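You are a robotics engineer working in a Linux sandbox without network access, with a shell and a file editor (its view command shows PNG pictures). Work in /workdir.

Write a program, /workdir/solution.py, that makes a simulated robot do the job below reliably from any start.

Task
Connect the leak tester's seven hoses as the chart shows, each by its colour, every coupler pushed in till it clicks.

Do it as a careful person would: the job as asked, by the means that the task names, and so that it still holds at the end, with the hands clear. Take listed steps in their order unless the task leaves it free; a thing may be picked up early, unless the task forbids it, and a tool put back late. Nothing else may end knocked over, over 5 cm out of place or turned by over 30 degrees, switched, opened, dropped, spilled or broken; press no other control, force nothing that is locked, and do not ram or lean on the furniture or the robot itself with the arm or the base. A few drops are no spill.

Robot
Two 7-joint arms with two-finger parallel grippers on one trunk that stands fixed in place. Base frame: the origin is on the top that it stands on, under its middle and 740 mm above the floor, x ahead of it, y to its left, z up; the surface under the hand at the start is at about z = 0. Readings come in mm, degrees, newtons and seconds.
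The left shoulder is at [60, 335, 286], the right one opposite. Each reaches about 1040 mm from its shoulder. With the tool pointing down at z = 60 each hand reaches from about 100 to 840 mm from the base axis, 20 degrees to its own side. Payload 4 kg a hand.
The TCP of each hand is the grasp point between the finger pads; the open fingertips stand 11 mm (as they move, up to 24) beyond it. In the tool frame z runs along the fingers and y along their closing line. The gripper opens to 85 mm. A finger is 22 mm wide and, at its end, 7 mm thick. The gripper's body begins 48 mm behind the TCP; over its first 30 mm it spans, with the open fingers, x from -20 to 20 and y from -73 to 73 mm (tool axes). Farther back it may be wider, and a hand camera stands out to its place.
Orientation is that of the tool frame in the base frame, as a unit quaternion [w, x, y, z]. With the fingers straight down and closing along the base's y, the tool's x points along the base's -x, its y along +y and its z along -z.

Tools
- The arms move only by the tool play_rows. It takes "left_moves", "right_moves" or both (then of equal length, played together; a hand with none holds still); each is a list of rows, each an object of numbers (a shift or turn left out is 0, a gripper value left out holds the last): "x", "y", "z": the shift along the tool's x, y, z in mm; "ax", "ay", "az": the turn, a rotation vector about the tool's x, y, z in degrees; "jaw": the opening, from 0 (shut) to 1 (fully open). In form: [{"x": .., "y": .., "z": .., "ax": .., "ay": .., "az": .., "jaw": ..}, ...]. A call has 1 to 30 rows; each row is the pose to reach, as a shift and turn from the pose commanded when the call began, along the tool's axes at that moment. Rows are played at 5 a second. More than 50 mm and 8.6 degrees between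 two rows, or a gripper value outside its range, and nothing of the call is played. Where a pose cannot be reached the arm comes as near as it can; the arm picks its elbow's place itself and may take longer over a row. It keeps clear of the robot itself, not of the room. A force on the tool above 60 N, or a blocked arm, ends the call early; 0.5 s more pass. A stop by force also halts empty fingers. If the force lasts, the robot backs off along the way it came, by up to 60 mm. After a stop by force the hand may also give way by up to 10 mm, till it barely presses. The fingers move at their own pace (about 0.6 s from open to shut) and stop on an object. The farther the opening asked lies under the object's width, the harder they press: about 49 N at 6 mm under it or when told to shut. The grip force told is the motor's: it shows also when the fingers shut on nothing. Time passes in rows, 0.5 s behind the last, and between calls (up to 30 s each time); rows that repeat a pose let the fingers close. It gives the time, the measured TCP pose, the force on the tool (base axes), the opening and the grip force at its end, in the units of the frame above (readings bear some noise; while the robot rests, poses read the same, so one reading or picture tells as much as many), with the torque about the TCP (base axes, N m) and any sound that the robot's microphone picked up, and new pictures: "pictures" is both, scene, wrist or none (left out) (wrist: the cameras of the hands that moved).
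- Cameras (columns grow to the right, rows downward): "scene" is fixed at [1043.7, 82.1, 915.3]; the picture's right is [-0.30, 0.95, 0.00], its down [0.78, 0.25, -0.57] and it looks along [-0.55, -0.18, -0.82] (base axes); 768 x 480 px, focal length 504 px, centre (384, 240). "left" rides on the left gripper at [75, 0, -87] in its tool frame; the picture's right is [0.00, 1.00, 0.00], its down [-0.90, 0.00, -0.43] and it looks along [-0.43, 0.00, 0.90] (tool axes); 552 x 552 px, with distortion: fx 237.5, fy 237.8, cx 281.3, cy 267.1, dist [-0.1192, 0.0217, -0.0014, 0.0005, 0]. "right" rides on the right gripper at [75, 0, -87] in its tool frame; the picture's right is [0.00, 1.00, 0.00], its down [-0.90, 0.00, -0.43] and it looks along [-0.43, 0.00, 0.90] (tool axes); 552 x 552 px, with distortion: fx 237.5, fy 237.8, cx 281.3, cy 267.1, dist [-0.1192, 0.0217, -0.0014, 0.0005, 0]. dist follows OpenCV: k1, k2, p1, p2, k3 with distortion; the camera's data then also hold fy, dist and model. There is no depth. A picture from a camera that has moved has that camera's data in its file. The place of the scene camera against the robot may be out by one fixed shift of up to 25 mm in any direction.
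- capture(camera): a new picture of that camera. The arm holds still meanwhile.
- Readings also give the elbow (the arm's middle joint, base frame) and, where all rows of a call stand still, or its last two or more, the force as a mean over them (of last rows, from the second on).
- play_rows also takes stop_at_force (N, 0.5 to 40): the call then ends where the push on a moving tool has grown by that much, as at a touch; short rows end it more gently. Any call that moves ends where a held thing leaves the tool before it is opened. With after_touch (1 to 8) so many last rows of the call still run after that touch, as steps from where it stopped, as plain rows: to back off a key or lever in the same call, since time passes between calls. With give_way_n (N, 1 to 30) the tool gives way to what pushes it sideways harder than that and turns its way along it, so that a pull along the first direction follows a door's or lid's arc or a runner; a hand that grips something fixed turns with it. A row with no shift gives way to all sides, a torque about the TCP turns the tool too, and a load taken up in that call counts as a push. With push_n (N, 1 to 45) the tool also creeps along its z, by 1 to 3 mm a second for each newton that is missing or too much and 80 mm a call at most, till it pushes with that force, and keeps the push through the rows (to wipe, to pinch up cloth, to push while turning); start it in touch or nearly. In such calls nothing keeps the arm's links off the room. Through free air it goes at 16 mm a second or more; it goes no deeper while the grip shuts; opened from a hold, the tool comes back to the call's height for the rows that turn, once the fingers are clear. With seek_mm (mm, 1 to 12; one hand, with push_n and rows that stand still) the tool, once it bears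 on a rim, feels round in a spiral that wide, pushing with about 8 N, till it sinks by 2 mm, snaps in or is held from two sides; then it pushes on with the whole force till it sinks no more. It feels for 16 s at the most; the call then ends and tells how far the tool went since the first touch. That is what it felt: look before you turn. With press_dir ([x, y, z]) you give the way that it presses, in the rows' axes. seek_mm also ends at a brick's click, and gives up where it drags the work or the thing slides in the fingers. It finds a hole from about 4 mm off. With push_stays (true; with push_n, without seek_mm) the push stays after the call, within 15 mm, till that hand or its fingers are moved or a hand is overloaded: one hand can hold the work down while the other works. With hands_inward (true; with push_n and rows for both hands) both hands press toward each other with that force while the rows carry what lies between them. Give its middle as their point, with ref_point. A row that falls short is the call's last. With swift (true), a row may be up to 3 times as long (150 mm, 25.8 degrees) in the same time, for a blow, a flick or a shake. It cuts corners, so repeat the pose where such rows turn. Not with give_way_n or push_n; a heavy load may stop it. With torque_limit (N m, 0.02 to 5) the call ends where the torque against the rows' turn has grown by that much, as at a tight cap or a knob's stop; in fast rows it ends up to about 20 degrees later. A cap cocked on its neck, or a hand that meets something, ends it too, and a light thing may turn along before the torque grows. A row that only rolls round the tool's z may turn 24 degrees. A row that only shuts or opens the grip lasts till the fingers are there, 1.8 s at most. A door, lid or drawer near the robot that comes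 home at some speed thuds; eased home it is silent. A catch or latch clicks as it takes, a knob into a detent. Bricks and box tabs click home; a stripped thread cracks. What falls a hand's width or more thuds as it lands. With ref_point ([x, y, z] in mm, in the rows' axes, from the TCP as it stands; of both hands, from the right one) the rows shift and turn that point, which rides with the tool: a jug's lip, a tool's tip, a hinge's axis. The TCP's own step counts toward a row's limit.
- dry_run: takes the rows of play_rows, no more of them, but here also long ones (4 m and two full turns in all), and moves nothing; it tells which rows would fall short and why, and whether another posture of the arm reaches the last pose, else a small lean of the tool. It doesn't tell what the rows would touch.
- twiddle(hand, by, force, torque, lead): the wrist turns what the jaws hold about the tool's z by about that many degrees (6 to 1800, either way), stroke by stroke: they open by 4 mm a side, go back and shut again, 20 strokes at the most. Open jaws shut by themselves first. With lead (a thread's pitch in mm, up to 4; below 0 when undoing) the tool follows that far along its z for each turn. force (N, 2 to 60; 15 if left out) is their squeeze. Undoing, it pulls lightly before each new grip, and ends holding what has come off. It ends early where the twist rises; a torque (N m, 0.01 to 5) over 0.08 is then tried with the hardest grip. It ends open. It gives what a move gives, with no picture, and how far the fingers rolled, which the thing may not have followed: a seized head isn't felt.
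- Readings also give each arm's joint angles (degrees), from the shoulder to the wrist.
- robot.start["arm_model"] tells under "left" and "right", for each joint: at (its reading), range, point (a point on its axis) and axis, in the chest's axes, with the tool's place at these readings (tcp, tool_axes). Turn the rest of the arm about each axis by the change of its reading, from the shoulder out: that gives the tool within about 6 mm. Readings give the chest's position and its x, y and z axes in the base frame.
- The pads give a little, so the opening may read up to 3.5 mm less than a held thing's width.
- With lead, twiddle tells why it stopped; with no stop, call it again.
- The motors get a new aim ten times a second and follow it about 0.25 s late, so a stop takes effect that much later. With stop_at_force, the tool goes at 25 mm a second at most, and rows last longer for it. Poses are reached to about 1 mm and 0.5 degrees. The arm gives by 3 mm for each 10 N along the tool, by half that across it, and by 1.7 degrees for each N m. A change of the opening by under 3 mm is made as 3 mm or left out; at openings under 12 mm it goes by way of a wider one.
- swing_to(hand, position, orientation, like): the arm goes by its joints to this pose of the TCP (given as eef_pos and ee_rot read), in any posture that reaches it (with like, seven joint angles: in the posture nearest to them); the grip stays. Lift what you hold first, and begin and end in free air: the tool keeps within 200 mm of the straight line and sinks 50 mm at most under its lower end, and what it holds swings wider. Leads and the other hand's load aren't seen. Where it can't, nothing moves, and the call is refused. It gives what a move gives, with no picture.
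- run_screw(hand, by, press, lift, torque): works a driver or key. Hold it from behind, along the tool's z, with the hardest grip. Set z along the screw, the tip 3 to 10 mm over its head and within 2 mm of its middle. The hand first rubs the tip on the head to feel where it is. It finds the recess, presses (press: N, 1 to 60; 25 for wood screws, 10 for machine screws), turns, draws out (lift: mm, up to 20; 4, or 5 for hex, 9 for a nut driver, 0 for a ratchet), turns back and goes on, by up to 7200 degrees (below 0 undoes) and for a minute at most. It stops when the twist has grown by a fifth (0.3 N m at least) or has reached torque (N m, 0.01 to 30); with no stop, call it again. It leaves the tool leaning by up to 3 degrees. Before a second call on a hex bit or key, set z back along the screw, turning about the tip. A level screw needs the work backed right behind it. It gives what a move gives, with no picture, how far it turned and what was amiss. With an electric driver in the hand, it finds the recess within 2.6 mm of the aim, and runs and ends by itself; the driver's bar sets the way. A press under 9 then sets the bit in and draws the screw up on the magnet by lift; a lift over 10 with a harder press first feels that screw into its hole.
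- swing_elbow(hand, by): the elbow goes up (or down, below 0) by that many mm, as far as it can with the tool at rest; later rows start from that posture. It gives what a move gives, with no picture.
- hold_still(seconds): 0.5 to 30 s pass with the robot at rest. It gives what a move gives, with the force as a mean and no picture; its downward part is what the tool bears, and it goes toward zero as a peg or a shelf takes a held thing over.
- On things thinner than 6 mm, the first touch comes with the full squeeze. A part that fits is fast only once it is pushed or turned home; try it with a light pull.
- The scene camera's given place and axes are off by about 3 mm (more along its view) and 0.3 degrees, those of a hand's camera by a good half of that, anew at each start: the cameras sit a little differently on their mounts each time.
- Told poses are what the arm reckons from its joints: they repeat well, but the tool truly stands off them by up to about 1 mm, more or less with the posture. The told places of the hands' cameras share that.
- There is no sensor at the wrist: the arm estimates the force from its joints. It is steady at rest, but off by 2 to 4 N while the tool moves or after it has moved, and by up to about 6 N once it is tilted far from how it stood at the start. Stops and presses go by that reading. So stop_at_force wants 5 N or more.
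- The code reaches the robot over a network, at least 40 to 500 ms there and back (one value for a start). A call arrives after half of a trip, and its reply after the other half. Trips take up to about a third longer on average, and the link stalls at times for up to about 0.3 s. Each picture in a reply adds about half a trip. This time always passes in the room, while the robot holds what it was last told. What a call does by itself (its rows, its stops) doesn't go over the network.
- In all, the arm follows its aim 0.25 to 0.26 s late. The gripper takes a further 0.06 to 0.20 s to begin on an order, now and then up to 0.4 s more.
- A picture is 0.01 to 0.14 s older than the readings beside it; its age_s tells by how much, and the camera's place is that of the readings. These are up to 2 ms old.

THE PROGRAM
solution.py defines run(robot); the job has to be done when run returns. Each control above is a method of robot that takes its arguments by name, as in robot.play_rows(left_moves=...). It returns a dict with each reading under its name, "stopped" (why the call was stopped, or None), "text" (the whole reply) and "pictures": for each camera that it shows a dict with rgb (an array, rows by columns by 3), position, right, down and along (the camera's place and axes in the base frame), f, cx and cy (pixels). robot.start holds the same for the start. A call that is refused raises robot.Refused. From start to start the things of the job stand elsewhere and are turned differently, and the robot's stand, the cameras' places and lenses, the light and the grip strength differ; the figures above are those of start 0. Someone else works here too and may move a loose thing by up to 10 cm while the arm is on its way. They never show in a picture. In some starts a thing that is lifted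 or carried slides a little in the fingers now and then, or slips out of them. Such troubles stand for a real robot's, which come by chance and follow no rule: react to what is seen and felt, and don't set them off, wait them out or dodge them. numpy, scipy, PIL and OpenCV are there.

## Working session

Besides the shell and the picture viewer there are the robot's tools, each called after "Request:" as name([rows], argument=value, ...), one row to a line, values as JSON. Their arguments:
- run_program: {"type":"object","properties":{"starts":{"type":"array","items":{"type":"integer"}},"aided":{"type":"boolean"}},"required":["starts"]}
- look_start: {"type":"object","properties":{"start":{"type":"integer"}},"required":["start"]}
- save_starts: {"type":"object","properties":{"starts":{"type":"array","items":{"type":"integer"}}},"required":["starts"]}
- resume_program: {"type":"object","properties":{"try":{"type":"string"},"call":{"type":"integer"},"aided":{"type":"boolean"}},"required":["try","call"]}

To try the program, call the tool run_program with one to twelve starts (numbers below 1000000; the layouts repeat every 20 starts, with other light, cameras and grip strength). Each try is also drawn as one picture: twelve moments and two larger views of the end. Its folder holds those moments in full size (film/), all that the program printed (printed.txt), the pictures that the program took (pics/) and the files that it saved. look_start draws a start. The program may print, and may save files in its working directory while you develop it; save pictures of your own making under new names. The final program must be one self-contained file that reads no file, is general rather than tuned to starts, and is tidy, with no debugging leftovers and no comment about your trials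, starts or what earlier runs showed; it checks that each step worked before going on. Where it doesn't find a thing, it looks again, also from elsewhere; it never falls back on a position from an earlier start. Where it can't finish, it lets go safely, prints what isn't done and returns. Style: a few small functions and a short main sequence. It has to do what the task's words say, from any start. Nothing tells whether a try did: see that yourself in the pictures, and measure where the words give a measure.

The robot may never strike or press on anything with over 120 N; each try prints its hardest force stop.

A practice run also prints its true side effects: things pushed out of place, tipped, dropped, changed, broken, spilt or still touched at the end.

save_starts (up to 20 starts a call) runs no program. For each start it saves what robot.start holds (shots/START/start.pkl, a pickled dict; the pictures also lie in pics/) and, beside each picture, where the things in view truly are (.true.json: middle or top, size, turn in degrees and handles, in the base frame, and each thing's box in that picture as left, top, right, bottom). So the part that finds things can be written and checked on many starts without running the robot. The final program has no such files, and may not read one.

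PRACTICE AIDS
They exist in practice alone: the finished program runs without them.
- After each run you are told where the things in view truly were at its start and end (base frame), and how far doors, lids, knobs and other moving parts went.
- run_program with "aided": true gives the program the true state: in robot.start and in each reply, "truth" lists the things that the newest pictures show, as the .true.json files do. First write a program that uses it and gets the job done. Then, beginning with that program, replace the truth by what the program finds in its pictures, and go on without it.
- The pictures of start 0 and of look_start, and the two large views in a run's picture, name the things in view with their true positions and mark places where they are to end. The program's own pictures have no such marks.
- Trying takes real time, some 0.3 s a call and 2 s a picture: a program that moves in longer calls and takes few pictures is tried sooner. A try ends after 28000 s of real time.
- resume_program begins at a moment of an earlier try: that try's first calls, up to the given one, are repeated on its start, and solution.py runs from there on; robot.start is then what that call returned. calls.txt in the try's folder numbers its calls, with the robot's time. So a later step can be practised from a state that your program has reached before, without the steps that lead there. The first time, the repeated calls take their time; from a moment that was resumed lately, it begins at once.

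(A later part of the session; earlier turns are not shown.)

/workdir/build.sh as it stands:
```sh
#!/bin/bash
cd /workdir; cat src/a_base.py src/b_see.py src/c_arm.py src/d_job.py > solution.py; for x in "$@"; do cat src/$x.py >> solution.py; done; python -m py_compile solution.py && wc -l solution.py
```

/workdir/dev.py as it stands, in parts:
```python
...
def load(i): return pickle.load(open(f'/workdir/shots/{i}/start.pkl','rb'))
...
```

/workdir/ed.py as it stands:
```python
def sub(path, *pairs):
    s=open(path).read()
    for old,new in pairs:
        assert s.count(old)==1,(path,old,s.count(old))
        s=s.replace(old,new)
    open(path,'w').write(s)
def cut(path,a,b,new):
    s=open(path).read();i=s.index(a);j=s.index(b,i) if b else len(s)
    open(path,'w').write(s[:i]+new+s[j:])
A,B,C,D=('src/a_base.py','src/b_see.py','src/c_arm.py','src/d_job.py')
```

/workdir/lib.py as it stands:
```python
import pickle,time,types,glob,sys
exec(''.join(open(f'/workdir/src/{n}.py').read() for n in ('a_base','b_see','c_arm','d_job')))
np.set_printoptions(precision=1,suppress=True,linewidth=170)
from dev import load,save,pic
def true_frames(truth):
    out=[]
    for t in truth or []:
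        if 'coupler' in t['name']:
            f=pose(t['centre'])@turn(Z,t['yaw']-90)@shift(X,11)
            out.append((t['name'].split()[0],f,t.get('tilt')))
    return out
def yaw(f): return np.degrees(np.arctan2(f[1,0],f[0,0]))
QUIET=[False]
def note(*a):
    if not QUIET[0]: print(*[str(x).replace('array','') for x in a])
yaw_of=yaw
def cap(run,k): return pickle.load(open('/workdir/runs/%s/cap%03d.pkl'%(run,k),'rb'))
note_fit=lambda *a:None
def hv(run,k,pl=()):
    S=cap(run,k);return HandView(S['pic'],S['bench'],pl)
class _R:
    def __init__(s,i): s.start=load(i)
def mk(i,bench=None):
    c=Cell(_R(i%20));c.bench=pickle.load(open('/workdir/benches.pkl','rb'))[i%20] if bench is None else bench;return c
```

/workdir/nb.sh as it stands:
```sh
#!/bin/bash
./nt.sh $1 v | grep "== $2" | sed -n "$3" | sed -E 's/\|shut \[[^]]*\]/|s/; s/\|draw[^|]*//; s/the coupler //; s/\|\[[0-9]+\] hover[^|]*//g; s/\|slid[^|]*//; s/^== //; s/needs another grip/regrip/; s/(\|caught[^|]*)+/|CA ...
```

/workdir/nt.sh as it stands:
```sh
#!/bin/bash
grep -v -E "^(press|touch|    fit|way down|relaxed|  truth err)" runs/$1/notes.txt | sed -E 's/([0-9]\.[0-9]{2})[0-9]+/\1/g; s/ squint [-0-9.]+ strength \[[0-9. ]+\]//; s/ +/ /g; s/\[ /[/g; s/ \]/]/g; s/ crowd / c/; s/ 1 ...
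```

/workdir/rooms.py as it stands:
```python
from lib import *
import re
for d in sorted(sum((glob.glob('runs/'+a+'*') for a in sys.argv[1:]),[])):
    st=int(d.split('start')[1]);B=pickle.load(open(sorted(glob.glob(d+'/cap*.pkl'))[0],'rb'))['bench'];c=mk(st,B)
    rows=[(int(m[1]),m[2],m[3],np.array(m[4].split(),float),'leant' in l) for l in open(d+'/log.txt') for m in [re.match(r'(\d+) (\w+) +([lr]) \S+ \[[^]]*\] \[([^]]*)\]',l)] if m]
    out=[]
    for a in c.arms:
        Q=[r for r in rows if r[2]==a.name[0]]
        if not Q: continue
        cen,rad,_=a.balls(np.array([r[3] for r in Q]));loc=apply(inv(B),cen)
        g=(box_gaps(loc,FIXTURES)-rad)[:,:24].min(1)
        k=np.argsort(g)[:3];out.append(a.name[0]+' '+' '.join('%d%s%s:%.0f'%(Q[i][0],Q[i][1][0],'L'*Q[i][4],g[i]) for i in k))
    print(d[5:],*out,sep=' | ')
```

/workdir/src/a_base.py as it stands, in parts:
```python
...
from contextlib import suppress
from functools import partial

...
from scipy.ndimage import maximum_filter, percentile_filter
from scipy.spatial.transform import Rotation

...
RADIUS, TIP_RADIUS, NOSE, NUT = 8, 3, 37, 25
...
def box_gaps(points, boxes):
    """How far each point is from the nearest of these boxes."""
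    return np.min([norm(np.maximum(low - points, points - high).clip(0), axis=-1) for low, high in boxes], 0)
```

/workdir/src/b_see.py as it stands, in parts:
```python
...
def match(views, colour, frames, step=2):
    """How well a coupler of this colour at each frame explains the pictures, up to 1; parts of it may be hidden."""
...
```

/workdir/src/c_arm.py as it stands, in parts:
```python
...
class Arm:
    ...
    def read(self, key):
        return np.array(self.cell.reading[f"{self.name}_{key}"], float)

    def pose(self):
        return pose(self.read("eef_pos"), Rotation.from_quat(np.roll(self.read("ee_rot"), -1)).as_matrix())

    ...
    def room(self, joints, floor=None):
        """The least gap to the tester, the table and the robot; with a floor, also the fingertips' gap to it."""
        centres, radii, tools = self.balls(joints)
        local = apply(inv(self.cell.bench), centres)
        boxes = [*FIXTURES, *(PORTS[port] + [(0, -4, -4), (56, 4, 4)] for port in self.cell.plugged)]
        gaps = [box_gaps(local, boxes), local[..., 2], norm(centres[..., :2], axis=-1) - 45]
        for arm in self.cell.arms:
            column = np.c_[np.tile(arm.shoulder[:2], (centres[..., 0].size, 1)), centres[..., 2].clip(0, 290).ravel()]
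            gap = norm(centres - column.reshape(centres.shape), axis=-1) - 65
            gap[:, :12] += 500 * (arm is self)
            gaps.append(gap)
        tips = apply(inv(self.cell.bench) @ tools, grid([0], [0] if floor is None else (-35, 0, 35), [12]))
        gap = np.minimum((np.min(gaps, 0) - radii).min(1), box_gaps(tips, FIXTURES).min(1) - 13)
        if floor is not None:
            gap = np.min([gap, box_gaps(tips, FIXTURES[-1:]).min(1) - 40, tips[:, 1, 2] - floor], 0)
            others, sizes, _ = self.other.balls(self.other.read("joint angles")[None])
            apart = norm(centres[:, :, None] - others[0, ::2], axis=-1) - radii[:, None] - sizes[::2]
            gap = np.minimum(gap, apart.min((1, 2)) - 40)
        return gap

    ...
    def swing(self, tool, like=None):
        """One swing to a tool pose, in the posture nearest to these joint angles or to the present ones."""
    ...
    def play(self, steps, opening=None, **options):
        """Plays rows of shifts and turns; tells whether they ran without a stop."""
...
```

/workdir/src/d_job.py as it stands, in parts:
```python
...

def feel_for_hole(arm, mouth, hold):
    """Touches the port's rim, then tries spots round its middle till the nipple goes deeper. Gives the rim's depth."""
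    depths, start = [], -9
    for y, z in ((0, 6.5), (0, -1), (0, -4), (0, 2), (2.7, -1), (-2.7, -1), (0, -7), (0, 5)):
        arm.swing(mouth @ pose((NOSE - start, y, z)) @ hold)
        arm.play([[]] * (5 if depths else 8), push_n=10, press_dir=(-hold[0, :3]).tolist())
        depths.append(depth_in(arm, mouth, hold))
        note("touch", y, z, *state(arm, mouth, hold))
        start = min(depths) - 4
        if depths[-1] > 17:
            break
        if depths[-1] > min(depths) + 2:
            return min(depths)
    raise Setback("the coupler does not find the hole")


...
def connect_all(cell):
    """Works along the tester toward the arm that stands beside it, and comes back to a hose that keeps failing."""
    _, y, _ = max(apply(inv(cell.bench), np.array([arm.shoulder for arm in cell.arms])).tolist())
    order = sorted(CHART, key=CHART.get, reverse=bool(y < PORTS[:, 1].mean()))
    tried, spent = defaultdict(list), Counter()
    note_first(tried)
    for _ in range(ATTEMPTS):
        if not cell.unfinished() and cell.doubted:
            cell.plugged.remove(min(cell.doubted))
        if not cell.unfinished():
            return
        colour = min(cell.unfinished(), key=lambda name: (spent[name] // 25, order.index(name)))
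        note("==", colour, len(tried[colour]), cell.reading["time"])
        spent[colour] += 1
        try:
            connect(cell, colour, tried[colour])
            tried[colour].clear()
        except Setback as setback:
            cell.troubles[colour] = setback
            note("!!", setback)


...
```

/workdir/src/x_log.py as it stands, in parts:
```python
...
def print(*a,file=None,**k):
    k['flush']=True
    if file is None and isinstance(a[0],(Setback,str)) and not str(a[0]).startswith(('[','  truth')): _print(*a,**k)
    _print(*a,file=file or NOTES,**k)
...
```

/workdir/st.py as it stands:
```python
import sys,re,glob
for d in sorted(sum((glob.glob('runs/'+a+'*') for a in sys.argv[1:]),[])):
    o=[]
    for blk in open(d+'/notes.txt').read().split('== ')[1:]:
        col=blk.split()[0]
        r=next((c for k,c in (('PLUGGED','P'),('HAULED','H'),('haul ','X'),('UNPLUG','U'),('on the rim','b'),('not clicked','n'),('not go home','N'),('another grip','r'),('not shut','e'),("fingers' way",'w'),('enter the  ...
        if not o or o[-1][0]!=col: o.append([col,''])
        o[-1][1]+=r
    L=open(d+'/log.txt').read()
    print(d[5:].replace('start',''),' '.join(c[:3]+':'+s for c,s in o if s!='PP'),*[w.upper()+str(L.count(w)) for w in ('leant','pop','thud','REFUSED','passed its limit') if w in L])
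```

Request:
run_program(starts=[193,213,233,197,217,127,147,167,120,84])

```text
start 193: the program ran to its end; ended at 1100 s after 575 calls; force stops 0; side effects: none; picture: runs/033_start193/film.png
truly, at the start (base frame, mm): blue hose middle [309.0, -356.0, 3.0]; blue coupler middle [215.0, -315.0, 8.0], turned 51.0 degrees; blue coupler middle [247.0, -274.0, 8.0], turned 51.0 degrees; white hose middle [428.0, -310.0, 4.0]; white coupler middle [337.0, -262.0, 8.0], turned 48.0 degrees; white coupler middle [372.0, -224.0, 8.0], turned 48.0 degrees; black hose middle [416.0, -216.0, 3.0]; black coupler middle [335.0, -151.0, 8.0], turned 34.0 degrees; black coupler middle [378.0, -122.0, 8.0], turned 34.0 degrees; green hose middle [559.0, -116.0, 5.0]; green coupler middle [458.0, -90.0, 8.0], turned 62.0 degrees; green coupler middle [486.0, -48.0, 8.0], turned 62.0 degrees; orange hose middle [627.0, -118.0, 5.0]; orange coupler middle [570.0, -34.0, 8.0], turned 21.0 degrees; orange coupler middle [615.0, -17.0, 8.0], turned 22.0 degrees; yellow hose middle [680.0, 8.0, 4.0]
truly, at the end (base frame, mm): blue hose middle [287.0, -285.0, 34.0]; blue coupler middle [179.0, -258.0, 50.0], turned 45.0 degrees; blue coupler middle [261.0, -176.0, 50.0], turned 45.0 degrees; white hose middle [325.0, -246.0, 29.0]; white coupler middle [220.0, -217.0, 50.0], turned 46.0 degrees; white coupler middle [298.0, -140.0, 49.0], turned 46.0 degrees; black hose middle [428.0, -147.0, 34.0]; black coupler middle [335.0, -103.0, 49.0], turned 44.0 degrees; black coupler middle [376.0, -62.0, 50.0], turned 45.0 degrees; green hose middle [519.0, -50.0, 28.0]; green coupler middle [413.0, -25.0, 49.0], turned 44.0 degrees; green coupler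 middle [490.0, 53.0, 50.0], turned 45.0 degrees; orange hose middle [573.0, 8.0, 40.0]; orange coupler middle [450.0, 12.0, 50.0], turned 46.0 degrees; orange coupler middle [568.0, 130.0, 50.0], turned 43.0 degrees; yellow hose middle [651.0, 88.0, 36.0]
All seven hoses are connected.

start 213: the program ran to its end; ended at 1869 s after 900 calls; force stops 0; side effects: none; picture: runs/033_start213/film.png
truly, at the start (base frame, mm): blue hose middle [308.0, -356.0, 3.0]; blue coupler middle [214.0, -315.0, 8.0], turned 51.0 degrees; blue coupler middle [247.0, -274.0, 8.0], turned 51.0 degrees; white hose middle [428.0, -310.0, 4.0]; white coupler middle [337.0, -262.0, 8.0], turned 48.0 degrees; white coupler middle [372.0, -224.0, 8.0], turned 48.0 degrees; black hose middle [416.0, -216.0, 3.0]; black coupler middle [335.0, -151.0, 8.0], turned 34.0 degrees; black coupler middle [378.0, -122.0, 8.0], turned 34.0 degrees; green hose middle [559.0, -117.0, 5.0]; green coupler middle [458.0, -90.0, 8.0], turned 62.0 degrees; green coupler middle [486.0, -48.0, 8.0], turned 62.0 degrees; orange hose middle [627.0, -118.0, 5.0]; orange coupler middle [570.0, -34.0, 8.0], turned 21.0 degrees; orange coupler middle [615.0, -17.0, 8.0], turned 22.0 degrees; yellow hose middle [680.0, 7.0, 4.0]
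truly, at the end (base frame, mm): blue hose middle [288.0, -285.0, 35.0]; blue coupler middle [179.0, -259.0, 49.0], turned 45.0 degrees; blue coupler middle [261.0, -176.0, 50.0], turned 45.0 degrees; white hose middle [325.0, -247.0, 32.0]; white coupler middle [221.0, -217.0, 50.0], turned 46.0 degrees; white coupler middle [298.0, -140.0, 50.0], turned 45.0 degrees; black hose middle [428.0, -148.0, 34.0]; black coupler middle [335.0, -103.0, 49.0], turned 44.0 degrees; black coupler middle [376.0, -62.0, 50.0], turned 45.0 degrees; green hose middle [521.0, -49.0, 29.0]; green coupler middle [412.0, -25.0, 49.0], turned 43.0 degrees; green coupler middle [490.0, 53.0, 50.0], turned 45.0 degrees; orange hose middle [573.0, 8.0, 40.0]; orange coupler middle [449.0, 12.0, 50.0], turned 45.0 degrees; orange coupler middle [568.0, 130.0, 50.0], turned 44.0 degrees; yellow hose middle [651.0, 87.0, 35.0]
All seven hoses are connected.

start 233: the program ran to its end; ended at 1439 s after 728 calls; force stops 0; side effects: none; picture: runs/033_start233/film.png
truly, at the start (base frame, mm): blue hose middle [308.0, -356.0, 3.0]; blue coupler middle [214.0, -315.0, 8.0], turned 51.0 degrees; blue coupler middle [247.0, -274.0, 8.0], turned 51.0 degrees; white hose middle [428.0, -310.0, 4.0]; white coupler middle [337.0, -262.0, 8.0], turned 48.0 degrees; white coupler middle [372.0, -224.0, 8.0], turned 48.0 degrees; black hose middle [416.0, -216.0, 3.0]; black coupler middle [335.0, -151.0, 8.0], turned 34.0 degrees; black coupler middle [378.0, -122.0, 8.0], turned 34.0 degrees; green hose middle [559.0, -117.0, 5.0]; green coupler middle [458.0, -90.0, 8.0], turned 62.0 degrees; green coupler middle [486.0, -48.0, 8.0], turned 62.0 degrees; orange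 hose middle [627.0, -118.0, 5.0]; orange coupler middle [570.0, -34.0, 8.0], turned 21.0 degrees; orange coupler middle [615.0, -17.0, 8.0], turned 22.0 degrees; yellow hose middle [680.0, 7.0, 4.0]
truly, at the end (base frame, mm): blue hose middle [287.0, -286.0, 34.0]; blue coupler middle [179.0, -258.0, 49.0], turned 45.0 degrees; blue coupler middle [262.0, -177.0, 50.0], turned 45.0 degrees; white hose middle [325.0, -246.0, 29.0]; white coupler middle [220.0, -217.0, 50.0], turned 46.0 degrees; white coupler middle [298.0, -140.0, 49.0], turned 46.0 degrees; black hose middle [428.0, -147.0, 35.0]; black coupler middle [335.0, -103.0, 50.0], turned 45.0 degrees; black coupler middle [376.0, -62.0, 50.0], turned 46.0 degrees; green hose middle [515.0, -37.0, 37.0]; green coupler middle [491.0, 52.0, 50.0], turned -136.0 degrees; green coupler middle [413.0, -25.0, 51.0], turned 47.0 degrees; orange hose middle [569.0, 5.0, 37.0]; orange coupler middle [450.0, 12.0, 50.0], turned 45.0 degrees; orange coupler middle [568.0, 130.0, 50.0], turned 43.0 degrees; yellow hose middle [650.0, 87.0, 34.0]
All seven hoses are connected.

start 197: the program ran to its end; ended at 1343 s after 680 calls; force stops 0; side effects: none; picture: runs/033_start197/film.png
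truly, at the start (base frame, mm): blue hose middle [400.0, -401.0, 21.0]; blue coupler middle [300.0, -391.0, 8.0], turned 79.0 degrees; blue coupler middle [318.0, -348.0, 10.0], turned 147.0 degrees; white hose middle [417.0, -347.0, 4.0]; white coupler middle [359.0, -261.0, 8.0], turned 18.0 degrees; white coupler middle [410.0, -246.0, 8.0], turned 22.0 degrees; black hose middle [479.0, -255.0, 4.0]; black coupler middle [413.0, -176.0, 8.0], turned 25.0 degrees; black coupler middle [460.0, -154.0, 8.0], turned 25.0 degrees; green hose middle [561.0, -139.0, 4.0]; green coupler middle [474.0, -86.0, 8.0], turned 44.0 degrees; green coupler middle [511.0, -50.0, 8.0], turned 44.0 degrees; orange hose middle [641.0, -82.0, 4.0]; orange coupler middle [566.0, -13.0, 8.0], turned 32.0 degrees; orange coupler middle [610.0, 15.0, 9.0], turned 34.0 degrees; yellow hose middle [657.0, 0.0, 5.0]
truly, at the end (base frame, mm): blue hose middle [289.0, -284.0, 44.0]; blue coupler middle [261.0, -177.0, 49.0], turned -135.0 degrees; blue coupler middle [179.0, -258.0, 50.0], turned -135.0 degrees; white hose middle [325.0, -248.0, 33.0]; white coupler middle [220.0, -217.0, 50.0], turned 46.0 degrees; white coupler middle [298.0, -140.0, 50.0], turned 45.0 degrees; black hose middle [427.0, -149.0, 32.0]; black coupler middle [336.0, -103.0, 49.0], turned 45.0 degrees; black coupler middle [376.0, -62.0, 50.0], turned 46.0 degrees; green hose middle [520.0, -52.0, 32.0]; green coupler middle [413.0, -25.0, 49.0], turned 44.0 degrees; green coupler middle [490.0, 53.0, 50.0], turned 45.0 degrees; orange hose middle [574.0, 18.0, 31.0]; orange coupler middle [449.0, 12.0, 50.0], turned 46.0 degrees; orange coupler middle [568.0, 131.0, 50.0], turned 46.0 degrees; yellow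 hose middle [641.0, 81.0, 35.0]
All seven hoses are connected.

start 217: the simulator could not run this start; take another

start 127: the program did not end by itself; ended at 434 s after 227 calls; force stops 0; side effects: lt orange hose a is still touched; picture: runs/033_start127/film.png
truly, at the start (base frame, mm): blue hose middle [300.0, -358.0, 3.0]; blue coupler middle [197.0, -349.0, 8.0], turned 70.0 degrees; blue coupler middle [215.0, -300.0, 8.0], turned 70.0 degrees; white hose middle [421.0, -353.0, 5.0]; white coupler middle [346.0, -281.0, 8.0], turned 32.0 degrees; white coupler middle [399.0, -252.0, 9.0], turned 26.0 degrees; black hose middle [399.0, -261.0, 4.0]; black coupler middle [315.0, -204.0, 8.0], turned 39.0 degrees; black coupler middle [353.0, -168.0, 8.0], turned 41.0 degrees; green hose middle [485.0, -187.0, 4.0]; green coupler middle [400.0, -129.0, 8.0], turned 41.0 degrees; green coupler middle [440.0, -95.0, 8.0], turned 41.0 degrees; orange hose middle [678.0, -8.0, 5.0]; orange coupler middle [574.0, 3.0, 8.0], turned 72.0 degrees; orange coupler middle [593.0, 41.0, 9.0], turned 75.0 degrees; yellow hose middle [712.0, 44.0, 6.0]
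truly, at the end (base frame, mm): blue hose middle [300.0, -358.0, 3.0]; blue coupler middle [197.0, -349.0, 8.0], turned 70.0 degrees; blue coupler middle [215.0, -300.0, 8.0], turned 70.0 degrees; white hose middle [421.0, -353.0, 5.0]; white coupler middle [346.0, -281.0, 8.0], turned 32.0 degrees; white coupler middle [399.0, -252.0, 9.0], turned 26.0 degrees; black hose middle [399.0, -261.0, 4.0]; black coupler middle [315.0, -204.0, 8.0], turned 39.0 degrees; green hose middle [485.0, -187.0, 4.0]; green coupler middle [400.0, -129.0, 8.0], turned 41.0 degrees; green coupler middle [440.0, -95.0, 8.0], turned 41.0 degrees; orange hose middle [652.0, 68.0, 49.0]; orange coupler middle [583.0, 116.0, 57.0], turned -133.0 degrees; orange coupler middle [563.0, 34.0, 13.0], turned 163.0 degrees; yellow hose middle [656.0, 94.0, 39.0]; yellow coupler middle [528.0, 90.0, 50.0], turned 47.0 degrees

start 147: the simulator could not run this start; take another

start 167: the simulator could not run this start; take another

start 120: the program ran to its end; ended at 1222 s after 601 calls; force stops 0; side effects: none; picture: runs/033_start120/film.png
truly, at the start (base frame, mm): blue hose middle [358.0, -405.0, 4.0]; blue coupler middle [272.0, -349.0, 8.0], turned 42.0 degrees; blue coupler middle [310.0, -314.0, 8.0], turned 42.0 degrees; white hose middle [334.0, -336.0, 5.0]; white coupler middle [260.0, -265.0, 8.0], turned 32.0 degrees; white coupler middle [303.0, -239.0, 8.0], turned 30.0 degrees; black hose middle [442.0, -185.0, 4.0]; black coupler middle [356.0, -130.0, 8.0], turned 43.0 degrees; black coupler middle [393.0, -95.0, 8.0], turned 43.0 degrees; green hose middle [546.0, -88.0, 4.0]; green coupler middle [457.0, -38.0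, 8.0], turned 46.0 degrees; green coupler middle [493.0, 0.0, 8.0], turned 46.0 degrees; orange hose middle [669.0, 1.0, 4.0]; orange coupler middle [567.0, -1.0, 8.0], turned 76.0 degrees; orange coupler middle [579.0, 49.0, 8.0], turned 76.0 degrees; yellow hose middle [743.0, 78.0, 6.0]
truly, at the end (base frame, mm): blue hose middle [286.0, -286.0, 33.0]; blue coupler middle [179.0, -258.0, 50.0], turned 45.0 degrees; blue coupler middle [261.0, -176.0, 49.0], turned 46.0 degrees; white hose middle [326.0, -247.0, 36.0]; white coupler middle [220.0, -217.0, 50.0], turned 45.0 degrees; white coupler middle [297.0, -140.0, 50.0], turned 44.0 degrees; black hose middle [425.0, -150.0, 33.0]; black coupler middle [335.0, -103.0, 49.0], turned 44.0 degrees; black coupler middle [376.0, -62.0, 50.0], turned 45.0 degrees; green hose middle [519.0, -54.0, 33.0]; green coupler middle [412.0, -25.0, 50.0], turned 45.0 degrees; green coupler middle [490.0, 53.0, 50.0], turned 46.0 degrees; orange hose middle [573.0, 7.0, 43.0]; orange coupler middle [450.0, 12.0, 50.0], turned 46.0 degrees; orange coupler middle [568.0, 130.0, 50.0], turned 44.0 degrees; yellow hose middle [650.0, 85.0, 40.0]
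All seven hoses are connected.

start 84: the program ran to its end; ended at 1117 s after 560 calls; force stops 0; side effects: none; picture: runs/033_start84/film.png
truly, at the start (base frame, mm): blue hose middle [312.0, -379.0, 3.0]; blue coupler middle [232.0, -314.0, 8.0], turned 36.0 degrees; blue coupler middle [274.0, -283.0, 8.0], turned 36.0 degrees; white hose middle [393.0, -354.0, 4.0]; white coupler middle [345.0, -263.0, 8.0], turned 13.0 degrees; white coupler middle [396.0, -251.0, 8.0], turned 13.0 degrees; black hose middle [494.0, -164.0, 5.0]; black coupler middle [391.0, -151.0, 8.0], turned 69.0 degrees; black coupler middle [412.0, -106.0, 9.0], turned 69.0 degrees; green hose middle [549.0, -137.0, 5.0]; green coupler middle [474.0, -75.0, 8.0], turned 36.0 degrees; green coupler middle [504.0, -42.0, 8.0], turned 37.0 degrees; orange hose middle [631.0, -55.0, 4.0]; orange coupler middle [534.0, -20.0, 8.0], turned 56.0 degrees; orange coupler middle [564.0, 23.0, 8.0], turned 56.0 degrees; yellow hose middle [694.0, -15.0, 4.0]
truly, at the end (base frame, mm): blue hose middle [287.0, -286.0, 34.0]; blue coupler middle [179.0, -258.0, 49.0], turned 44.0 degrees; blue coupler middle [262.0, -177.0, 50.0], turned 45.0 degrees; white hose middle [325.0, -247.0, 31.0]; white coupler middle [220.0, -217.0, 50.0], turned 46.0 degrees; white coupler middle [298.0, -140.0, 49.0], turned 45.0 degrees; black hose middle [433.0, -115.0, 34.0]; black coupler middle [335.0, -103.0, 50.0], turned 45.0 degrees; black coupler middle [376.0, -62.0, 50.0], turned 46.0 degrees; green hose middle [512.0, -60.0, 37.0]; green coupler middle [412.0, -25.0, 50.0], turned 44.0 degrees; green coupler middle [490.0, 52.0, 50.0], turned 43.0 degrees; orange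 hose middle [573.0, 9.0, 34.0]; orange coupler middle [449.0, 12.0, 50.0], turned 45.0 degrees; orange coupler middle [568.0, 130.0, 50.0], turned 44.0 degrees; yellow hose middle [651.0, 87.0, 35.0]
All seven hoses are connected.
```

```bash
cd /workdir; python st.py 033; ls -la --time-style=full-iso runs/033_start127 | grep -v cap | head -20; tail -5 runs/033_start127/printed.txt; tail -12 runs/033_start127/notes.txt | cut -c1-170; tail -6 runs/033_start127/log.txt | cut -c1-220; tail -4 runs/033_start127/calls.txt; ls -d runs/033*; df -h /workdir /tmp | cat; free -g | cat; du -sh runs
```

```text
033_120 red:rPrP yel:rPP gre:PrP
033_127 red:rPP yel:rPP ora:?
033_147 red:rrPP ora:Pr?
033_167 red:rPP ora:Prr?
033_193 red:PrP ora:PrrP
033_197 red:rPP yel:PrerP ora:PrP blu:PmnP THUD1
033_213 red:PrP ora:nPrrrP whi:PbbP blu:bPbP
033_217 red:rPP yel:PrP ora:Pr?
033_233 red:PrP yel:nUP?rP ora:PrP
033_84 bla:PrrP
total 32920
drwxr-xr-x   4 agent agent    4096 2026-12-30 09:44:49.831332215 +0000 .
drwxr-xr-x 115 agent agent    4096 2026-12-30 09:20:59.995396427 +0000 ..
-rw-r--r--   1 agent agent    4687 1970-01-01 00:00:00.000000000 +0000 calls.txt
drwxr-xr-x   2 agent agent    4096 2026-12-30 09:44:49.791332217 +0000 film
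-rw-r--r--   1 agent agent 1473155 1970-01-01 00:00:00.000000000 +0000 film.png
-rw-r--r--   1 agent agent   20637 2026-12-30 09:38:25.475349476 +0000 log.txt
-rw-r--r--   1 agent agent    3731 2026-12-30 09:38:26.207349443 +0000 notes.txt
drwxr-xr-x   2 agent agent    4096 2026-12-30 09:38:05.419350377 +0000 pics
-rw-r--r--   1 agent agent       0 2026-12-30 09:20:15.923398407 +0000 printed.txt
-rw-r--r--   1 agent agent   63352 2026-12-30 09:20:15.630399652 +0000 solution.py
press depth 2.6 [0.9 0.5] [0 0 0] F [15 -1  0] heard: snap 3
PLUGGED 12
== orange 0 386.8
[204] [206] [208] found [ 71 442   8]y33 [ 91 430   8]y70
plan 7 180 r [19.8  9.4] [ 0  4 10 -1] crowd 0.1
plan 10 180 r [14.4  6.3] [ 0  0 10 -2] crowd 0.0
[210] hover [1.2 1.2] -1 0.74
slid [ 0.  -0.   0.1] [1.3 1.  1.1]
[216] hover [3.5 1.2] 0 0.71
shut [0.3 0.1 0.6] 15.7
draw 25.0 0.0 [0. 0.]
[226] port [ 4.5 -4.8] 1.01 squint 4.125 strength [47.9]
221 swing r 423.6 [ 91.  483.  105.3] [ 30  59  -3  48  -5  78 -23] [-1.4 -0.6 -0.9] 15.7  []
222 swing r 425.0 [ 81.7 503.2 104.5] [ 30  57  -2  54 -10  70 -36] [ 0.5  0.9 -1.2] 15.7  []
223 swing r 426.4 [ 71.2 523.6 102.6] [ 33  54   4  61 -20  60 -47] [-1.5  1.1 -0.7] 15.7  []
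224 swing r 427.7 [ 62.  544.6 102.1] [ 36  52   8  68 -28  48 -58] [-0.6  1.5 -0.3] 15.7  []
225 swing r 428.8 [ 62.3 543.6  67.3] [ 36  54   7  69 -29  44 -57] [-0.7  1.4  1.9] 15.7  []
226 captu r 428.8 [ 62.3 543.6  67.3] [ 36  54   7  69 -29  44 -57] [-0.7  1.4  1.9] 15.7  
224 427.7 s swing_to
225 428.8 s swing_to
226 428.9 s capture
227 433.8 s swing_to
runs/033_start120
runs/033_start127
runs/033_start147
runs/033_start167
runs/033_start193
runs/033_start197
runs/033_start213
runs/033_start217
runs/033_start233
runs/033_start84
Filesystem      Size  Used Avail Use% Mounted on
/dev/vda        252G   15G   68G  18% /
/dev/vda        252G   15G   68G  18% /
               total        used        free      shared  buff/cache   available
Mem:               3           0           3           0           0           3
Swap:              0           0           0
13G	runs
```

```bash
cd /workdir && python - <<'EOF'
from ed import *
sub(D,('cell.troubles[colour] = setback','cell.troubles[colour] = str(setback)'))
sub(A,('from functools import partial','from functools import partial, reduce'),
('from scipy.spatial.transform import Rotation','from scipy.spatial.distance import cdist\nfrom scipy.spatial.transform import Rotation'),
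('''    return np.min([norm(np.maximum(low - points, points - high).clip(0), axis=-1) for low, high in boxes], 0)
''','''    return reduce(np.minimum, (norm(points - points.clip(low, high), axis=-1) for low, high in boxes))
'''))
sub(C,('''            column = np.c_[np.tile(arm.shoulder[:2], (centres[..., 0].size, 1)), centres[..., 2].clip(0, 290).ravel()]
            gap = norm(centres - column.reshape(centres.shape), axis=-1) - 65
''','''            gap = box_gaps(centres, [(np.r_[arm.shoulder[:2], 0], np.r_[arm.shoulder[:2], 290])]) - 65
'''),
('''            apart = norm(centres[:, :, None] - others[0, ::2], axis=-1) - radii[:, None] - sizes[::2]
            gap = np.minimum(gap, apart.min((1, 2)) - 40)
''','''            apart = (cdist(centres.reshape(-1, 3), others[0, ::2]) - sizes[::2]).min(1).reshape(len(joints), -1)
            gap = np.minimum(gap, (apart - radii).min(1) - 40)
'''))
EOF
python mem.py; cat > cmp.py <<'EOF'
import numpy as np,pickle
from dev import load
out=[]
for d in ('old/src_v9','src'):
    g={};exec(''.join(open(f'/workdir/{d}/{n}.py').read() for n in ('a_base','b_see','c_arm','d_job')),g)
    class R: start=load(0)
    c=g['Cell'](R);c.bench=pickle.load(open('benches.pkl','rb'))[0];c.plugged={9,11}
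    j=np.random.default_rng(0).normal(size=(500,7))*20+(20,50,0,60,0,60,-60)
    out.append(np.r_[c.arms[1].room(j),c.arms[1].room(j,70),c.arms[0].room(j,70),c.arms[0].room(j[:0])])
print(np.abs(out[0]-out[1]).max())
EOF
python cmp.py
```

```text
import 83
bench          kept    0 peak   37 MB  1.9s rss 88
views          kept   97 peak  123 MB  0.8s rss 222
find           kept    0 peak   35 MB  3.6s rss 226
plug           kept    0 peak   53 MB  2.1s rss 242
shift          kept    0 peak  102 MB  4.5s rss 245
lay            kept    0 peak  109 MB  2.6s rss 243
haul           kept    0 peak  174 MB  2.0s rss 223
route          kept    0 peak   44 MB  0.5s rss 257
max rss 435
0.0
```

```bash
cd /workdir && ./nb.sh 033_start197 blue 1,6p 330; ./nb.sh 033_start197 yellow 1,6p 260; echo; ./nb.sh 033_start213 white 1,6p 300; ./nb.sh 033_start213 blue 1,6p 300; echo; ./nb.sh 033_start233 yellow 1,8p 360; python rooms.py 033 2>&1 | tail -12
```

```text
blue 0|[554,558] [193 17 8]y-1 [206 -15 8]y42|p 0 r inf,2.8 [0 -4 15 0] c0|p 2 r inf,1.8 [0 0 10 0] c0|s 15.2|[577] port [-3.6 -1.4] 1.25|PLUGGED 2
blue 0|[592,596] [154 86 17]y136t22|p 0 r inf,6.5 [0 0 10 1] c0|!! is no longer where it was
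blue 1|[606,610] [95 200 8]y-80|p 0 r 17.1,9.8 [0 -4 5 0] c0|s 16.8|[627] port [-6. -0.9] 1.16|!! has not clicked yet
blue 2|[658,662] [27 1 48]y2t-14|p 0 78 r 30.2,4.7 [0 0 30 0] c0|s 16.5|PLUGGED 0|All seven hoses are connected.|
yellow 0|[99,103] [115 589 8]y-35 [85 546 8]y-35|p 12 r 10.7,8.5 [0 0 10 0] c0|p 9 r 9.3,4.9 [0 0 10 0] c0|s 15.5|[123] port [4.8 -0.6] 1.11|PLUGGED 12
yellow 0|[141,145] [44 564 8]y16|p 9 l inf,inf [0 -4 0 -2] c145.2|p 9 Sr 10.8,8.8 [180 0 10 7] c3.2|s 6.3|lay down 75 519 0 3.1|!! regrip
yellow 1|[165,169] [65 558 8]y16|p 9 l inf,inf [0 -4 0 -2] c0|p 9 Sr 15.8,13.2 [-25 0 30 0] c8.1|s 20.5|!! EMPTY
yellow 2|[182,186] [65 557 8]y17|p 9 l inf,inf [0 -4 0 -2] c26.2|p 9 Sr 12.9,10.5 [-25 0 20 0] c5.2|s 16.8|lay down 75 512 25 3.1|!! regrip
yellow 3|[204,208] [74 515 8]y37|p 9 r 16.3,7.6 [0 0 10 -2] c0|s 16.8|[226] port [2.8 -0.9] 1.17|PLUGGED 9

white 0|[503,507] [141 110 8]y3 [139 159 8]y-3|p 1 r inf,1.9 [0 0 10 0] c0|p 3 r 13.1,1.9 [0 0 10 0] c0|s 15.5|[522] port [-0. 0.4] 1.07|PLUGGED 1
white 0|[540,544] [110 163 8]y-53|p 3 r 12.3,2.5 [0 0 10 0] c0|s 15.3|[557] port 0.3,0. 1.24|DROOP|lay down 75 138 0 2.6|!! does not enter the hole
white 1|[598,602] [61 142 8]y-29|p 3 r 12.5,3.6 [0 0 15 0] c0|s 15.5|[615] port 1.1,0.2 1.24|DROOP|lay down 105 183 0 2.1|!! does not enter the hole
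white 2|[657,661] [99 183 8]y-49|p 3 r 13.4,4.1 [0 -4 5 0] c0|s 15.5|[675] port [0.3 -0.1] 1.19|PLUGGED 3
blue 0|[694,698] [91 -14 8]y7 [85 38 8]y6|p 0 r 16.,3.2 [0 0 25 0] c0|p 2 r 13.5,4. [0 4 25 0] c0|s 15.5|[713] port 1.4,0.1 1.24|DROOP|lay down 90 115 0 2.1|!! does not enter the hole
blue 1|[759,763] [88 113 8]y-1 [104 -7 8]y34|p 2 r 12.3,2.4 [0 0 10 0] c0|p 0 r 16.6,3.1 [0 0 15 0] c0|s 15.3|[776] port 0.5,0.5 1.19|PLUGGED 2
blue 0|[796,800] [107 5 8]y52|p 0 r 15.8,3.5 [0 0 15 0] c0|s 15.5|[814] port 1.7,0.4 1.15|DROOP|lay down 150 43 25 4.3|!! does not enter the hole
blue 1|[866,870] [132 9 8]y67|p 0 r inf,3.4 [0 4 15 0] c0|s 15.5|[885] port 2.,0.2 1.16|PLUGGED 0|All seven hoses are connected.|

yellow 0|[103,107] [107 594 8]y-17 [92 544 8]y-17|p 12 r 14.4,12.6 [0 4 10 1] c0|p 9 r 9.6,4.7 [0 0 10 0] c0|s 15.7|[129] port 3.4,2.9 1.11|!! has not clicked yet
yellow 1|[149,153] [83 562 8]y39 [36 667 46]y11t-16|p 9 r 18.,11.1 [0 4 5 0] c0|p 12 78 r 28.3,7.7 [0 32 5 0] c0|s 15.7|pull depth -29.6 [3.9 -1.4] [0 0 0] F [-2 1 -1]|UNPLUG 12 depth -29.6 [3.9 -1.4] [0 0 0] F [-2 1 -1]|lay down 75 649 25 6.6|!! will not go home
yellow 2|[184,188] [94 574 8]y30 [73 656 8]y13|p 9 r 18.5,13.6 [0 4 0 1] c0.5|p 12 l 18.4,inf [0 4 0 1] c0.1|s 15.7|[206] port 2.8,2.7 1.09|PLUGGED 9
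yellow 0|[223,227] [79 656 8]y-29|p 12 l 14.7,inf [0 0 0 0] c0.9|s 15.2|[242] port 4.7,1.8 1.16|DROOP|lay down 90 572 0 4.5|!! out of the left arm's reach
yellow 1|[266,270] [66 601 8]y-29|p 12 r 15.5,14.8 [0 0 10 4] c0|s 4|lay down 120 563 -25 5.8|!! regrip
yellow 2|[300,304] [99 575 8]y-35|p 12 r 14.6,7.8 [0 0 15 0] c0|s 15.7|[319] port 3.4,3.8 1.15|PLUGGED 12
033_start120 | l 35p:2 12p:14 13p:14 | r 147c:29 146p:29 185p:31
033_start127 | l 48p:-1 49p:-1 50p:2 | r 166p:33 167c:33 205p:39
033_start147 | l 111c:-1 110s:-1 69p:9 | r 168p:24 169c:24 58c:24
033_start167 | l 95s:5 93s:5 94c:5 | r 193p:39 194c:39 252c:39
033_start193 | l 14p:6 15p:6 16p:7 | r 65c:22 64p:22 143c:25
033_start197 | l 79s:-1 80c:-1 41p:2 | r 167c:23 166p:23 287p:38
033_start213 | l 12p:5 14p:5 13p:5 | r 149p:21 150c:21 67p:31
033_start217 | l 73p:2 71p:6 72p:6 | r 158p:26 159c:26 237p:36
033_start233 | l 13p:4 14p:4 15p:8 | r 67p:25 68c:25 150p:31
033_start84 | l 15p:5 14p:10 13p:10 | r 81p:27 82c:27 118c:31
```

```bash
cd /workdir && awk '/^== white 0/{n++} n>=2' runs/033_start213/notes.txt | grep -E "^(==|touch|DROOP|\[[0-9]+\] port|PLUGGED|shut|\[[0-9]+\] hover)" | sed -E 's/ strength.*//; s/  +/ /g' | cut -c1-75 | head -92
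```

```text
== white 0 1142.4
[546] hover [ 0.3 -0.3] -1 0.75
shut [-0.3 -0.3 -0.2] 15.3
[557] port [0.3 0. ] 1.24 squint 0.875
touch 0 6.5 depth -1.3 [-0. 6.4] [0 0 0] F [10 -1 0]
touch 0 -1 depth 0.1 [-0.3 -0.7] [0 0 0] F [ 8 -2 1]
touch 0 -4 depth -1.4 [-0.1 -3.9] [0 0 0] F [ 9 -3 2]
touch 0 2 depth -1.5 [0. 1.7] [0 0 0] F [ 9 -2 0]
touch 2.7 -1 depth -0.6 [ 2. -1.3] [0 0 0] F [ 9 -3 1]
touch -2.7 -1 depth 0.1 [-0.5 -1.2] [0 0 0] F [ 7 3 -2]
touch 0 -7 depth -1.5 [ 0.2 -7.2] [0 0 0] F [10 0 0]
touch 0 5 depth -1.4 [0.1 5.5] [0 0 0] F [10 0 0]
DROOP
touch 0 6.5 depth -0.8 [0.1 6.6] [0 0 0] F [10 1 1]
touch 0 -1 depth -0.1 [ 0.2 -1.7] [ 0 -1 0] F [ 9 1 -1]
touch 0 -4 depth 1.4 [-0.2 -4.7] [0 0 0] F [ 9 0 -3]
== white 1 1258.0
[604] hover [ 0. -0.3] -1 0.71
shut [-0.4 -0.1 0.2] 15.5
[615] port [1.1 0.2] 1.24 squint 0.6875
touch 0 6.5 depth 0.1 [0.3 6.7] [0 0 0] F [10 -2 0]
touch 0 -1 depth 2.0 [-0.1 -1.2] [0 0 0] F [ 9 -2 1]
touch 0 -4 depth 0.9 [ 0.2 -3.4] [0 0 0] F [8 0 3]
touch 0 2 depth -0.1 [0.4 2.3] [0 0 0] F [10 -2 1]
touch 2.7 -1 depth 0.2 [ 2.8 -1.2] [0 0 0] F [11 -2 2]
touch -2.7 -1 depth 0.8 [-1.9 -1.3] [0 0 0] F [8 1 1]
touch 0 -7 depth 0.2 [ 0.1 -7.1] [0 0 0] F [11 -1 2]
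touch 0 5 depth 0.3 [0. 4.8] [0 0 0] F [10 -1 1]
DROOP
touch 0 6.5 depth 1.3 [0.6 6.4] [0 0 0] F [ 7 -1 1]
touch 0 -1 depth 1.4 [ 0.1 -1.3] [0 0 0] F [10 -1 0]
touch 0 -4 depth 3.4 [-0.2 -4.7] [0 0 0] F [ 9 -3 -2]
== white 2 1374.9
[664] hover [-0.5 0.5] -1 0.8
shut [-0. -0.5 -0.4] 15.5
[675] port [ 0.3 -0.1] 1.19 squint 0.9375
touch 0 6.5 depth -1.2 [-0. 7.1] [0 0 0] F [10 0 -2]
touch 0 -1 depth 1.1 [-0. -0.6] [0 0 0] F [8 0 0]
PLUGGED 3
== blue 0 1449.9
[701] hover [0.7 0.5] -2 0.6
shut [ 0.1 -0.3 0.1] 15.5
[713] port [1.4 0.1] 1.24 squint 0.96875
touch 0 6.5 depth 0.7 [0.7 6.8] [0 0 0] F [10 -3 -1]
touch 0 -1 depth 2.4 [ 0.5 -0.9] [0 0 0] F [ 9 -2 0]
touch 0 -4 depth 1.5 [ 0.6 -2.8] [0 0 0] F [9 0 1]
touch 0 2 depth 0.6 [0.2 1.7] [0 0 0] F [ 9 1 -1]
touch 2.7 -1 depth 0.8 [ 3. -0.6] [ 0 -1 0] F [11 -2 -1]
touch -2.7 -1 depth 2.3 [-0.5 -1.4] [0 0 0] F [ 7 3 -1]
touch 0 -7 depth 0.4 [ 0.3 -6.7] [0 0 0] F [11 -2 -1]
touch 0 5 depth 0.6 [0.8 5.1] [0 0 0] F [ 9 -1 0]
DROOP
touch 0 6.5 depth 1.5 [0.6 6.7] [0 0 0] F [10 -1 0]
touch 0 -1 depth 1.5 [ 0.9 -1.6] [0 0 0] F [10 -1 0]
touch 0 -4 depth 3.3 [-0.3 -4.4] [0 0 0] F [10 -1 -3]
touch 0 2 depth 1.3 [0.5 1.5] [ 0 -1 0] F [11 0 -2]
touch 2.7 -1 depth 0.8 [ 2.8 -1.4] [0 0 0] F [10 -2 1]
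touch -2.7 -1 depth 2.5 [-1. -1.6] [0 0 0] F [ 7 4 -3]
touch 0 -7 depth 0.4 [ 0.2 -7.4] [0 0 0] F [11 0 0]
touch 0 5 depth 0.4 [-0.2 4.7] [0 0 0] F [10 0 2]
== blue 1 1582.9
[765] hover [-0.5 0.3] 1 0.74
shut [-0.1 -0.7 0.4] 15.3
[776] port [0.5 0.5] 1.19 squint 0.75
touch 0 6.5 depth 1.2 [-0.2 6.2] [0 0 0] F [ 4 -1 -1]
touch 0 -1 depth 3.4 [-0.4 -0.4] [0 0 0] F [ 8 -3 1]
PLUGGED 2
== blue 0 1657.1
[803] hover [1. 0.2] 0 0.74
shut [ 0.4 -0.2 -0.4] 15.5
[814] port [1.7 0.4] 1.15 squint 0.75
touch 0 6.5 depth -0.5 [0.4 6.4] [0 0 0] F [ 7 0 -2]
touch 0 -1 depth 0.8 [-0.2 -0.4] [0 0 0] F [7 0 1]
touch 0 -4 depth -0.5 [ 1. -3.9] [0 0 0] F [11 -3 -1]
touch 0 2 depth 0.7 [0.1 1.2] [0 0 0] F [ 8 -1 -2]
touch 2.7 -1 depth -0.4 [ 2.9 -1.1] [0 0 0] F [11 -2 0]
touch -2.7 -1 depth 1.4 [-1.1 -1.1] [0 0 0] F [7 2 0]
touch 0 -7 depth -0.5 [ 0.7 -7.2] [0 0 0] F [11 -2 2]
touch 0 5 depth -0.7 [0.4 5.4] [0 0 0] F [8 2 1]
DROOP
touch 0 6.5 depth 0.2 [0.3 6.1] [0 0 0] F [ 8 -1 1]
touch 0 -1 depth 0.3 [ 0.6 -1.6] [0 0 0] F [10 0 1]
touch 0 -4 depth 1.2 [ 0.1 -4.2] [0 0 0] F [10 -1 1]
touch 0 2 depth 0.1 [0.5 2.1] [0 0 0] F [10 0 1]
touch 2.7 -1 depth 0.1 [ 2.9 -1.2] [0 0 0] F [10 1 1]
touch -2.7 -1 depth 1.2 [-2.1 -1.6] [0 0 0] F [11 0 -2]
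touch 0 -7 depth -0.1 [ 0.6 -6.6] [0 0 0] F [10 0 0]
touch 0 5 depth -0.0 [0.8 5. ] [0 0 0] F [11 -2 0]
== blue 1 1790.2
[873] hover [ 1.8 -0. ] 0 0.74
shut [ 0.2 -0.4 0. ] 15.5
[885] port [2. 0.2] 1.16 squint 0.75
```

```bash
cd /workdir && cat > f9.py <<'EOF'
import glob,re,numpy as np
first=[]
for d in sorted(glob.glob('runs/0[23][02358]_*')):
    seq=[];droop=False
    for l in open(d+'/notes.txt'):
        if l.startswith('touch'):
            m=re.match(r'touch (\S+) (\S+) depth (\S+)',l);seq.append((float(m[1]),float(m[2]),float(m[3])))
            continue
        if seq:
            z=np.array([s[2] for s in seq])
            if z[-1]<=z.min()+2 and len(seq)>=7 and not droop: print(d[5:],len(seq),'best %.1f'%(z.max()-np.median(z)),seq[z.argmax()][:2],(z-np.median(z)).round(1))
            elif len(seq)==2 and not droop: first.append(z[1]-z[0])
            seq=[]
        if l.startswith('DROOP'): droop=True
        if l.startswith('=='): droop=False
print(len(first),np.percentile(first,[0,5,25,50,75,95]).round(1))
EOF
python f9.py
```

```text
020_start26 8 best 1.8 (0.0, -1.0) [-0.2  1.8  0.7  0.   0.   1.5 -0.3  0. ]
022_start44 8 best 0.1 (-2.7, -1.0) [ 0.   0.  -0.3  0.  -0.2  0.1  0.   0.1]
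022_start47 8 best 0.7 (0.0, 5.0) [-0.4 -0.3 -0.1 -0.1  0.   0.1  0.4  0.7]
025_start57 8 best 0.5 (0.0, 5.0) [-0.2 -0.2 -0.2  0.1 -0.1  0.3  0.   0.5]
025_start57 8 best 0.2 (0.0, -4.0) [-0.   0.1  0.2  0.2  0.1 -2.3 -2.4 -0.6]
025_start57 8 best 0.5 (0.0, -7.0) [-0.2 -0.2  0.   0.  -0.2 -0.   0.5  0.3]
025_start73 8 best 0.1 (0.0, 2.0) [ 0.   0.  -0.2  0.1 -0.1 -0.1 -0.1  0.1]
025_start73 8 best 1.6 (0.0, 6.5) [ 1.6 -0.2  0.2  1.2 -0.9 -0.7 -0.8  1.1]
025_start73 8 best 1.8 (0.0, 6.5) [ 1.8 -0.  -0.1  1.7 -0.   0.  -0.1  1.3]
025_start73 8 best 1.3 (0.0, 2.0) [ 1.2  0.2 -0.2  1.3 -0.2 -0.2 -0.5  1.3]
025_start73 8 best 1.7 (0.0, 6.5) [ 1.7 -0.1 -0.   1.2  0.1 -0.2 -0.2  1.7]
025_start97 8 best 1.5 (0.0, 5.0) [ 0.   0.3 -0.1 -0.1  0.2  0.   0.   1.5]
025_start97 8 best 1.1 (0.0, 5.0) [ 0.5 -0.2 -0.  -0.2  0.2 -0.2  0.   1.1]
025_start97 8 best 1.8 (0.0, 5.0) [ 1.6  0.  -0.1  1.6 -0.2  0.  -0.2  1.8]
025_start97 8 best 0.6 (0.0, 5.0) [ 0.2 -0.2 -0.4 -0.  -0.   0.2  0.   0.6]
025_start97 8 best 0.2 (0.0, -7.0) [-0.1 -0.  -0.   0.1  0.1 -0.   0.2  0.2]
028_start137 8 best 1.6 (0.0, 5.0) [ 0.1 -0.1 -0.3  1.5 -0.4  0.   0.   1.6]
033_start213 8 best 1.5 (0.0, -1.0) [ 0.1  1.5 -0.  -0.1  0.8  1.5 -0.1 -0. ]
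033_start213 8 best 1.8 (0.0, -1.0) [-0.2  1.8  0.6 -0.4 -0.   0.6 -0.   0. ]
033_start213 8 best 1.6 (0.0, -1.0) [-0.1  1.6  0.8 -0.2  0.1  1.5 -0.4 -0.2]
033_start213 8 best 1.8 (-2.7, -1.0) [-0.   1.2 -0.   1.2  0.   1.8 -0.  -0.2]
723 [2.1 2.4 2.9 3.5 4.8 5.7]
```

```bash
cd /workdir && python - <<'EOF'
from ed import *
cut(D,'def feel_for_hole(','        depths.append(depth_in','''def feel_for_hole(arm, mouth, hold):
    """Touches the port's rim, then spots round its middle till the nipple goes deeper; gives the rim's depth.

    A tight seat lets the nipple in only a little, so the deepest spot gets a second, firmer touch.
    """
    spots, depths, start = [(0, 6.5), (0, -1), (0, -4), (0, 2), (2.7, -1), (-2.7, -1), (0, -7), (0, 5)], [], -9
    for spot in (*spots, None):
        y, z = spot or spots[np.argmax(depths)]
        arm.swing(mouth @ pose((NOSE - start, y, z)) @ hold)
        arm.play([[]] * (5 if depths and spot else 8), push_n=10 if spot else 17, press_dir=(-hold[0, :3]).tolist())
''')
EOF
grep -E "^53[5-9] " runs/033_start213/log.txt | cut -c1-100; ONLY=white,blue python mkres.py 033_start213 537 3
```

```text
535 play_ r 1136.7 [ 39.1  68.7 119.1] [ 26  16   7 134 -10  43 -58] [ 2.2  0.1 -1.3] 30.0  []
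536 play_ r 1138.2 [ 39.   69.  119.1] [ 26  16   7 134 -10  43 -58] [ 2.2 -0.1 -1.3] 60.1  []
537 play_ r 1142.4 [ 39.4  68.7 199.9] [ 27   4   7 126  -7  62 -63] [ 2.7  0.4 -1. ] 60.1  []
538 swing r 1146.3 [ 47.4  57.1 173. ] [ 73  10  60 131 -12  57 -52] [ 2.4 -1.3  2. ] 60.1  []
539 swing r 1149.9 [ 59.   64.1 189.6] [119  19 117 136 -21  55 -34] [ 2.6 -0.8 -1.3] 60.1  []
1238 solution.py
[11, 13, 12, 9, 10, 7, 8, 6, 5, 4, 1]
```

Request:
resume_program(try="033_start213", call=537)

```text
start 213: the program ran to its end; ended at 1368 s after 123 calls; force stops 0; side effects: none; picture: runs/034_start213/film.png
truly, at the start (base frame, mm): blue hose middle [308.0, -356.0, 3.0]; blue coupler middle [214.0, -315.0, 8.0], turned 51.0 degrees; blue coupler middle [247.0, -274.0, 8.0], turned 51.0 degrees; white hose middle [428.0, -310.0, 4.0]; white coupler middle [337.0, -262.0, 8.0], turned 48.0 degrees; white coupler middle [372.0, -224.0, 8.0], turned 48.0 degrees; black hose middle [416.0, -216.0, 3.0]; black coupler middle [335.0, -151.0, 8.0], turned 34.0 degrees; black coupler middle [378.0, -122.0, 8.0], turned 34.0 degrees; green hose middle [559.0, -117.0, 5.0]; green coupler middle [458.0, -90.0, 8.0], turned 62.0 degrees; green coupler middle [486.0, -48.0, 8.0], turned 62.0 degrees; orange hose middle [627.0, -118.0, 5.0]; orange coupler middle [570.0, -34.0, 8.0], turned 21.0 degrees; orange coupler middle [615.0, -17.0, 8.0], turned 22.0 degrees; yellow hose middle [680.0, 7.0, 4.0]
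truly, at the end (base frame, mm): blue hose middle [287.0, -285.0, 35.0]; blue coupler middle [179.0, -258.0, 50.0], turned 45.0 degrees; blue coupler middle [261.0, -176.0, 50.0], turned 44.0 degrees; white hose middle [325.0, -246.0, 30.0]; white coupler middle [220.0, -217.0, 49.0], turned 46.0 degrees; white coupler middle [298.0, -140.0, 50.0], turned 45.0 degrees; black hose middle [428.0, -148.0, 34.0]; black coupler middle [335.0, -103.0, 49.0], turned 44.0 degrees; black coupler middle [376.0, -62.0, 50.0], turned 45.0 degrees; green hose middle [521.0, -49.0, 29.0]; green coupler middle [412.0, -25.0, 49.0], turned 43.0 degrees; green coupler middle [490.0, 53.0, 50.0], turned 45.0 degrees; orange hose middle [573.0, 8.0, 40.0]; orange coupler middle [449.0, 12.0, 50.0], turned 45.0 degrees; orange coupler middle [568.0, 130.0, 50.0], turned 44.0 degrees; yellow hose middle [651.0, 87.0, 35.0]
not connected: []
```

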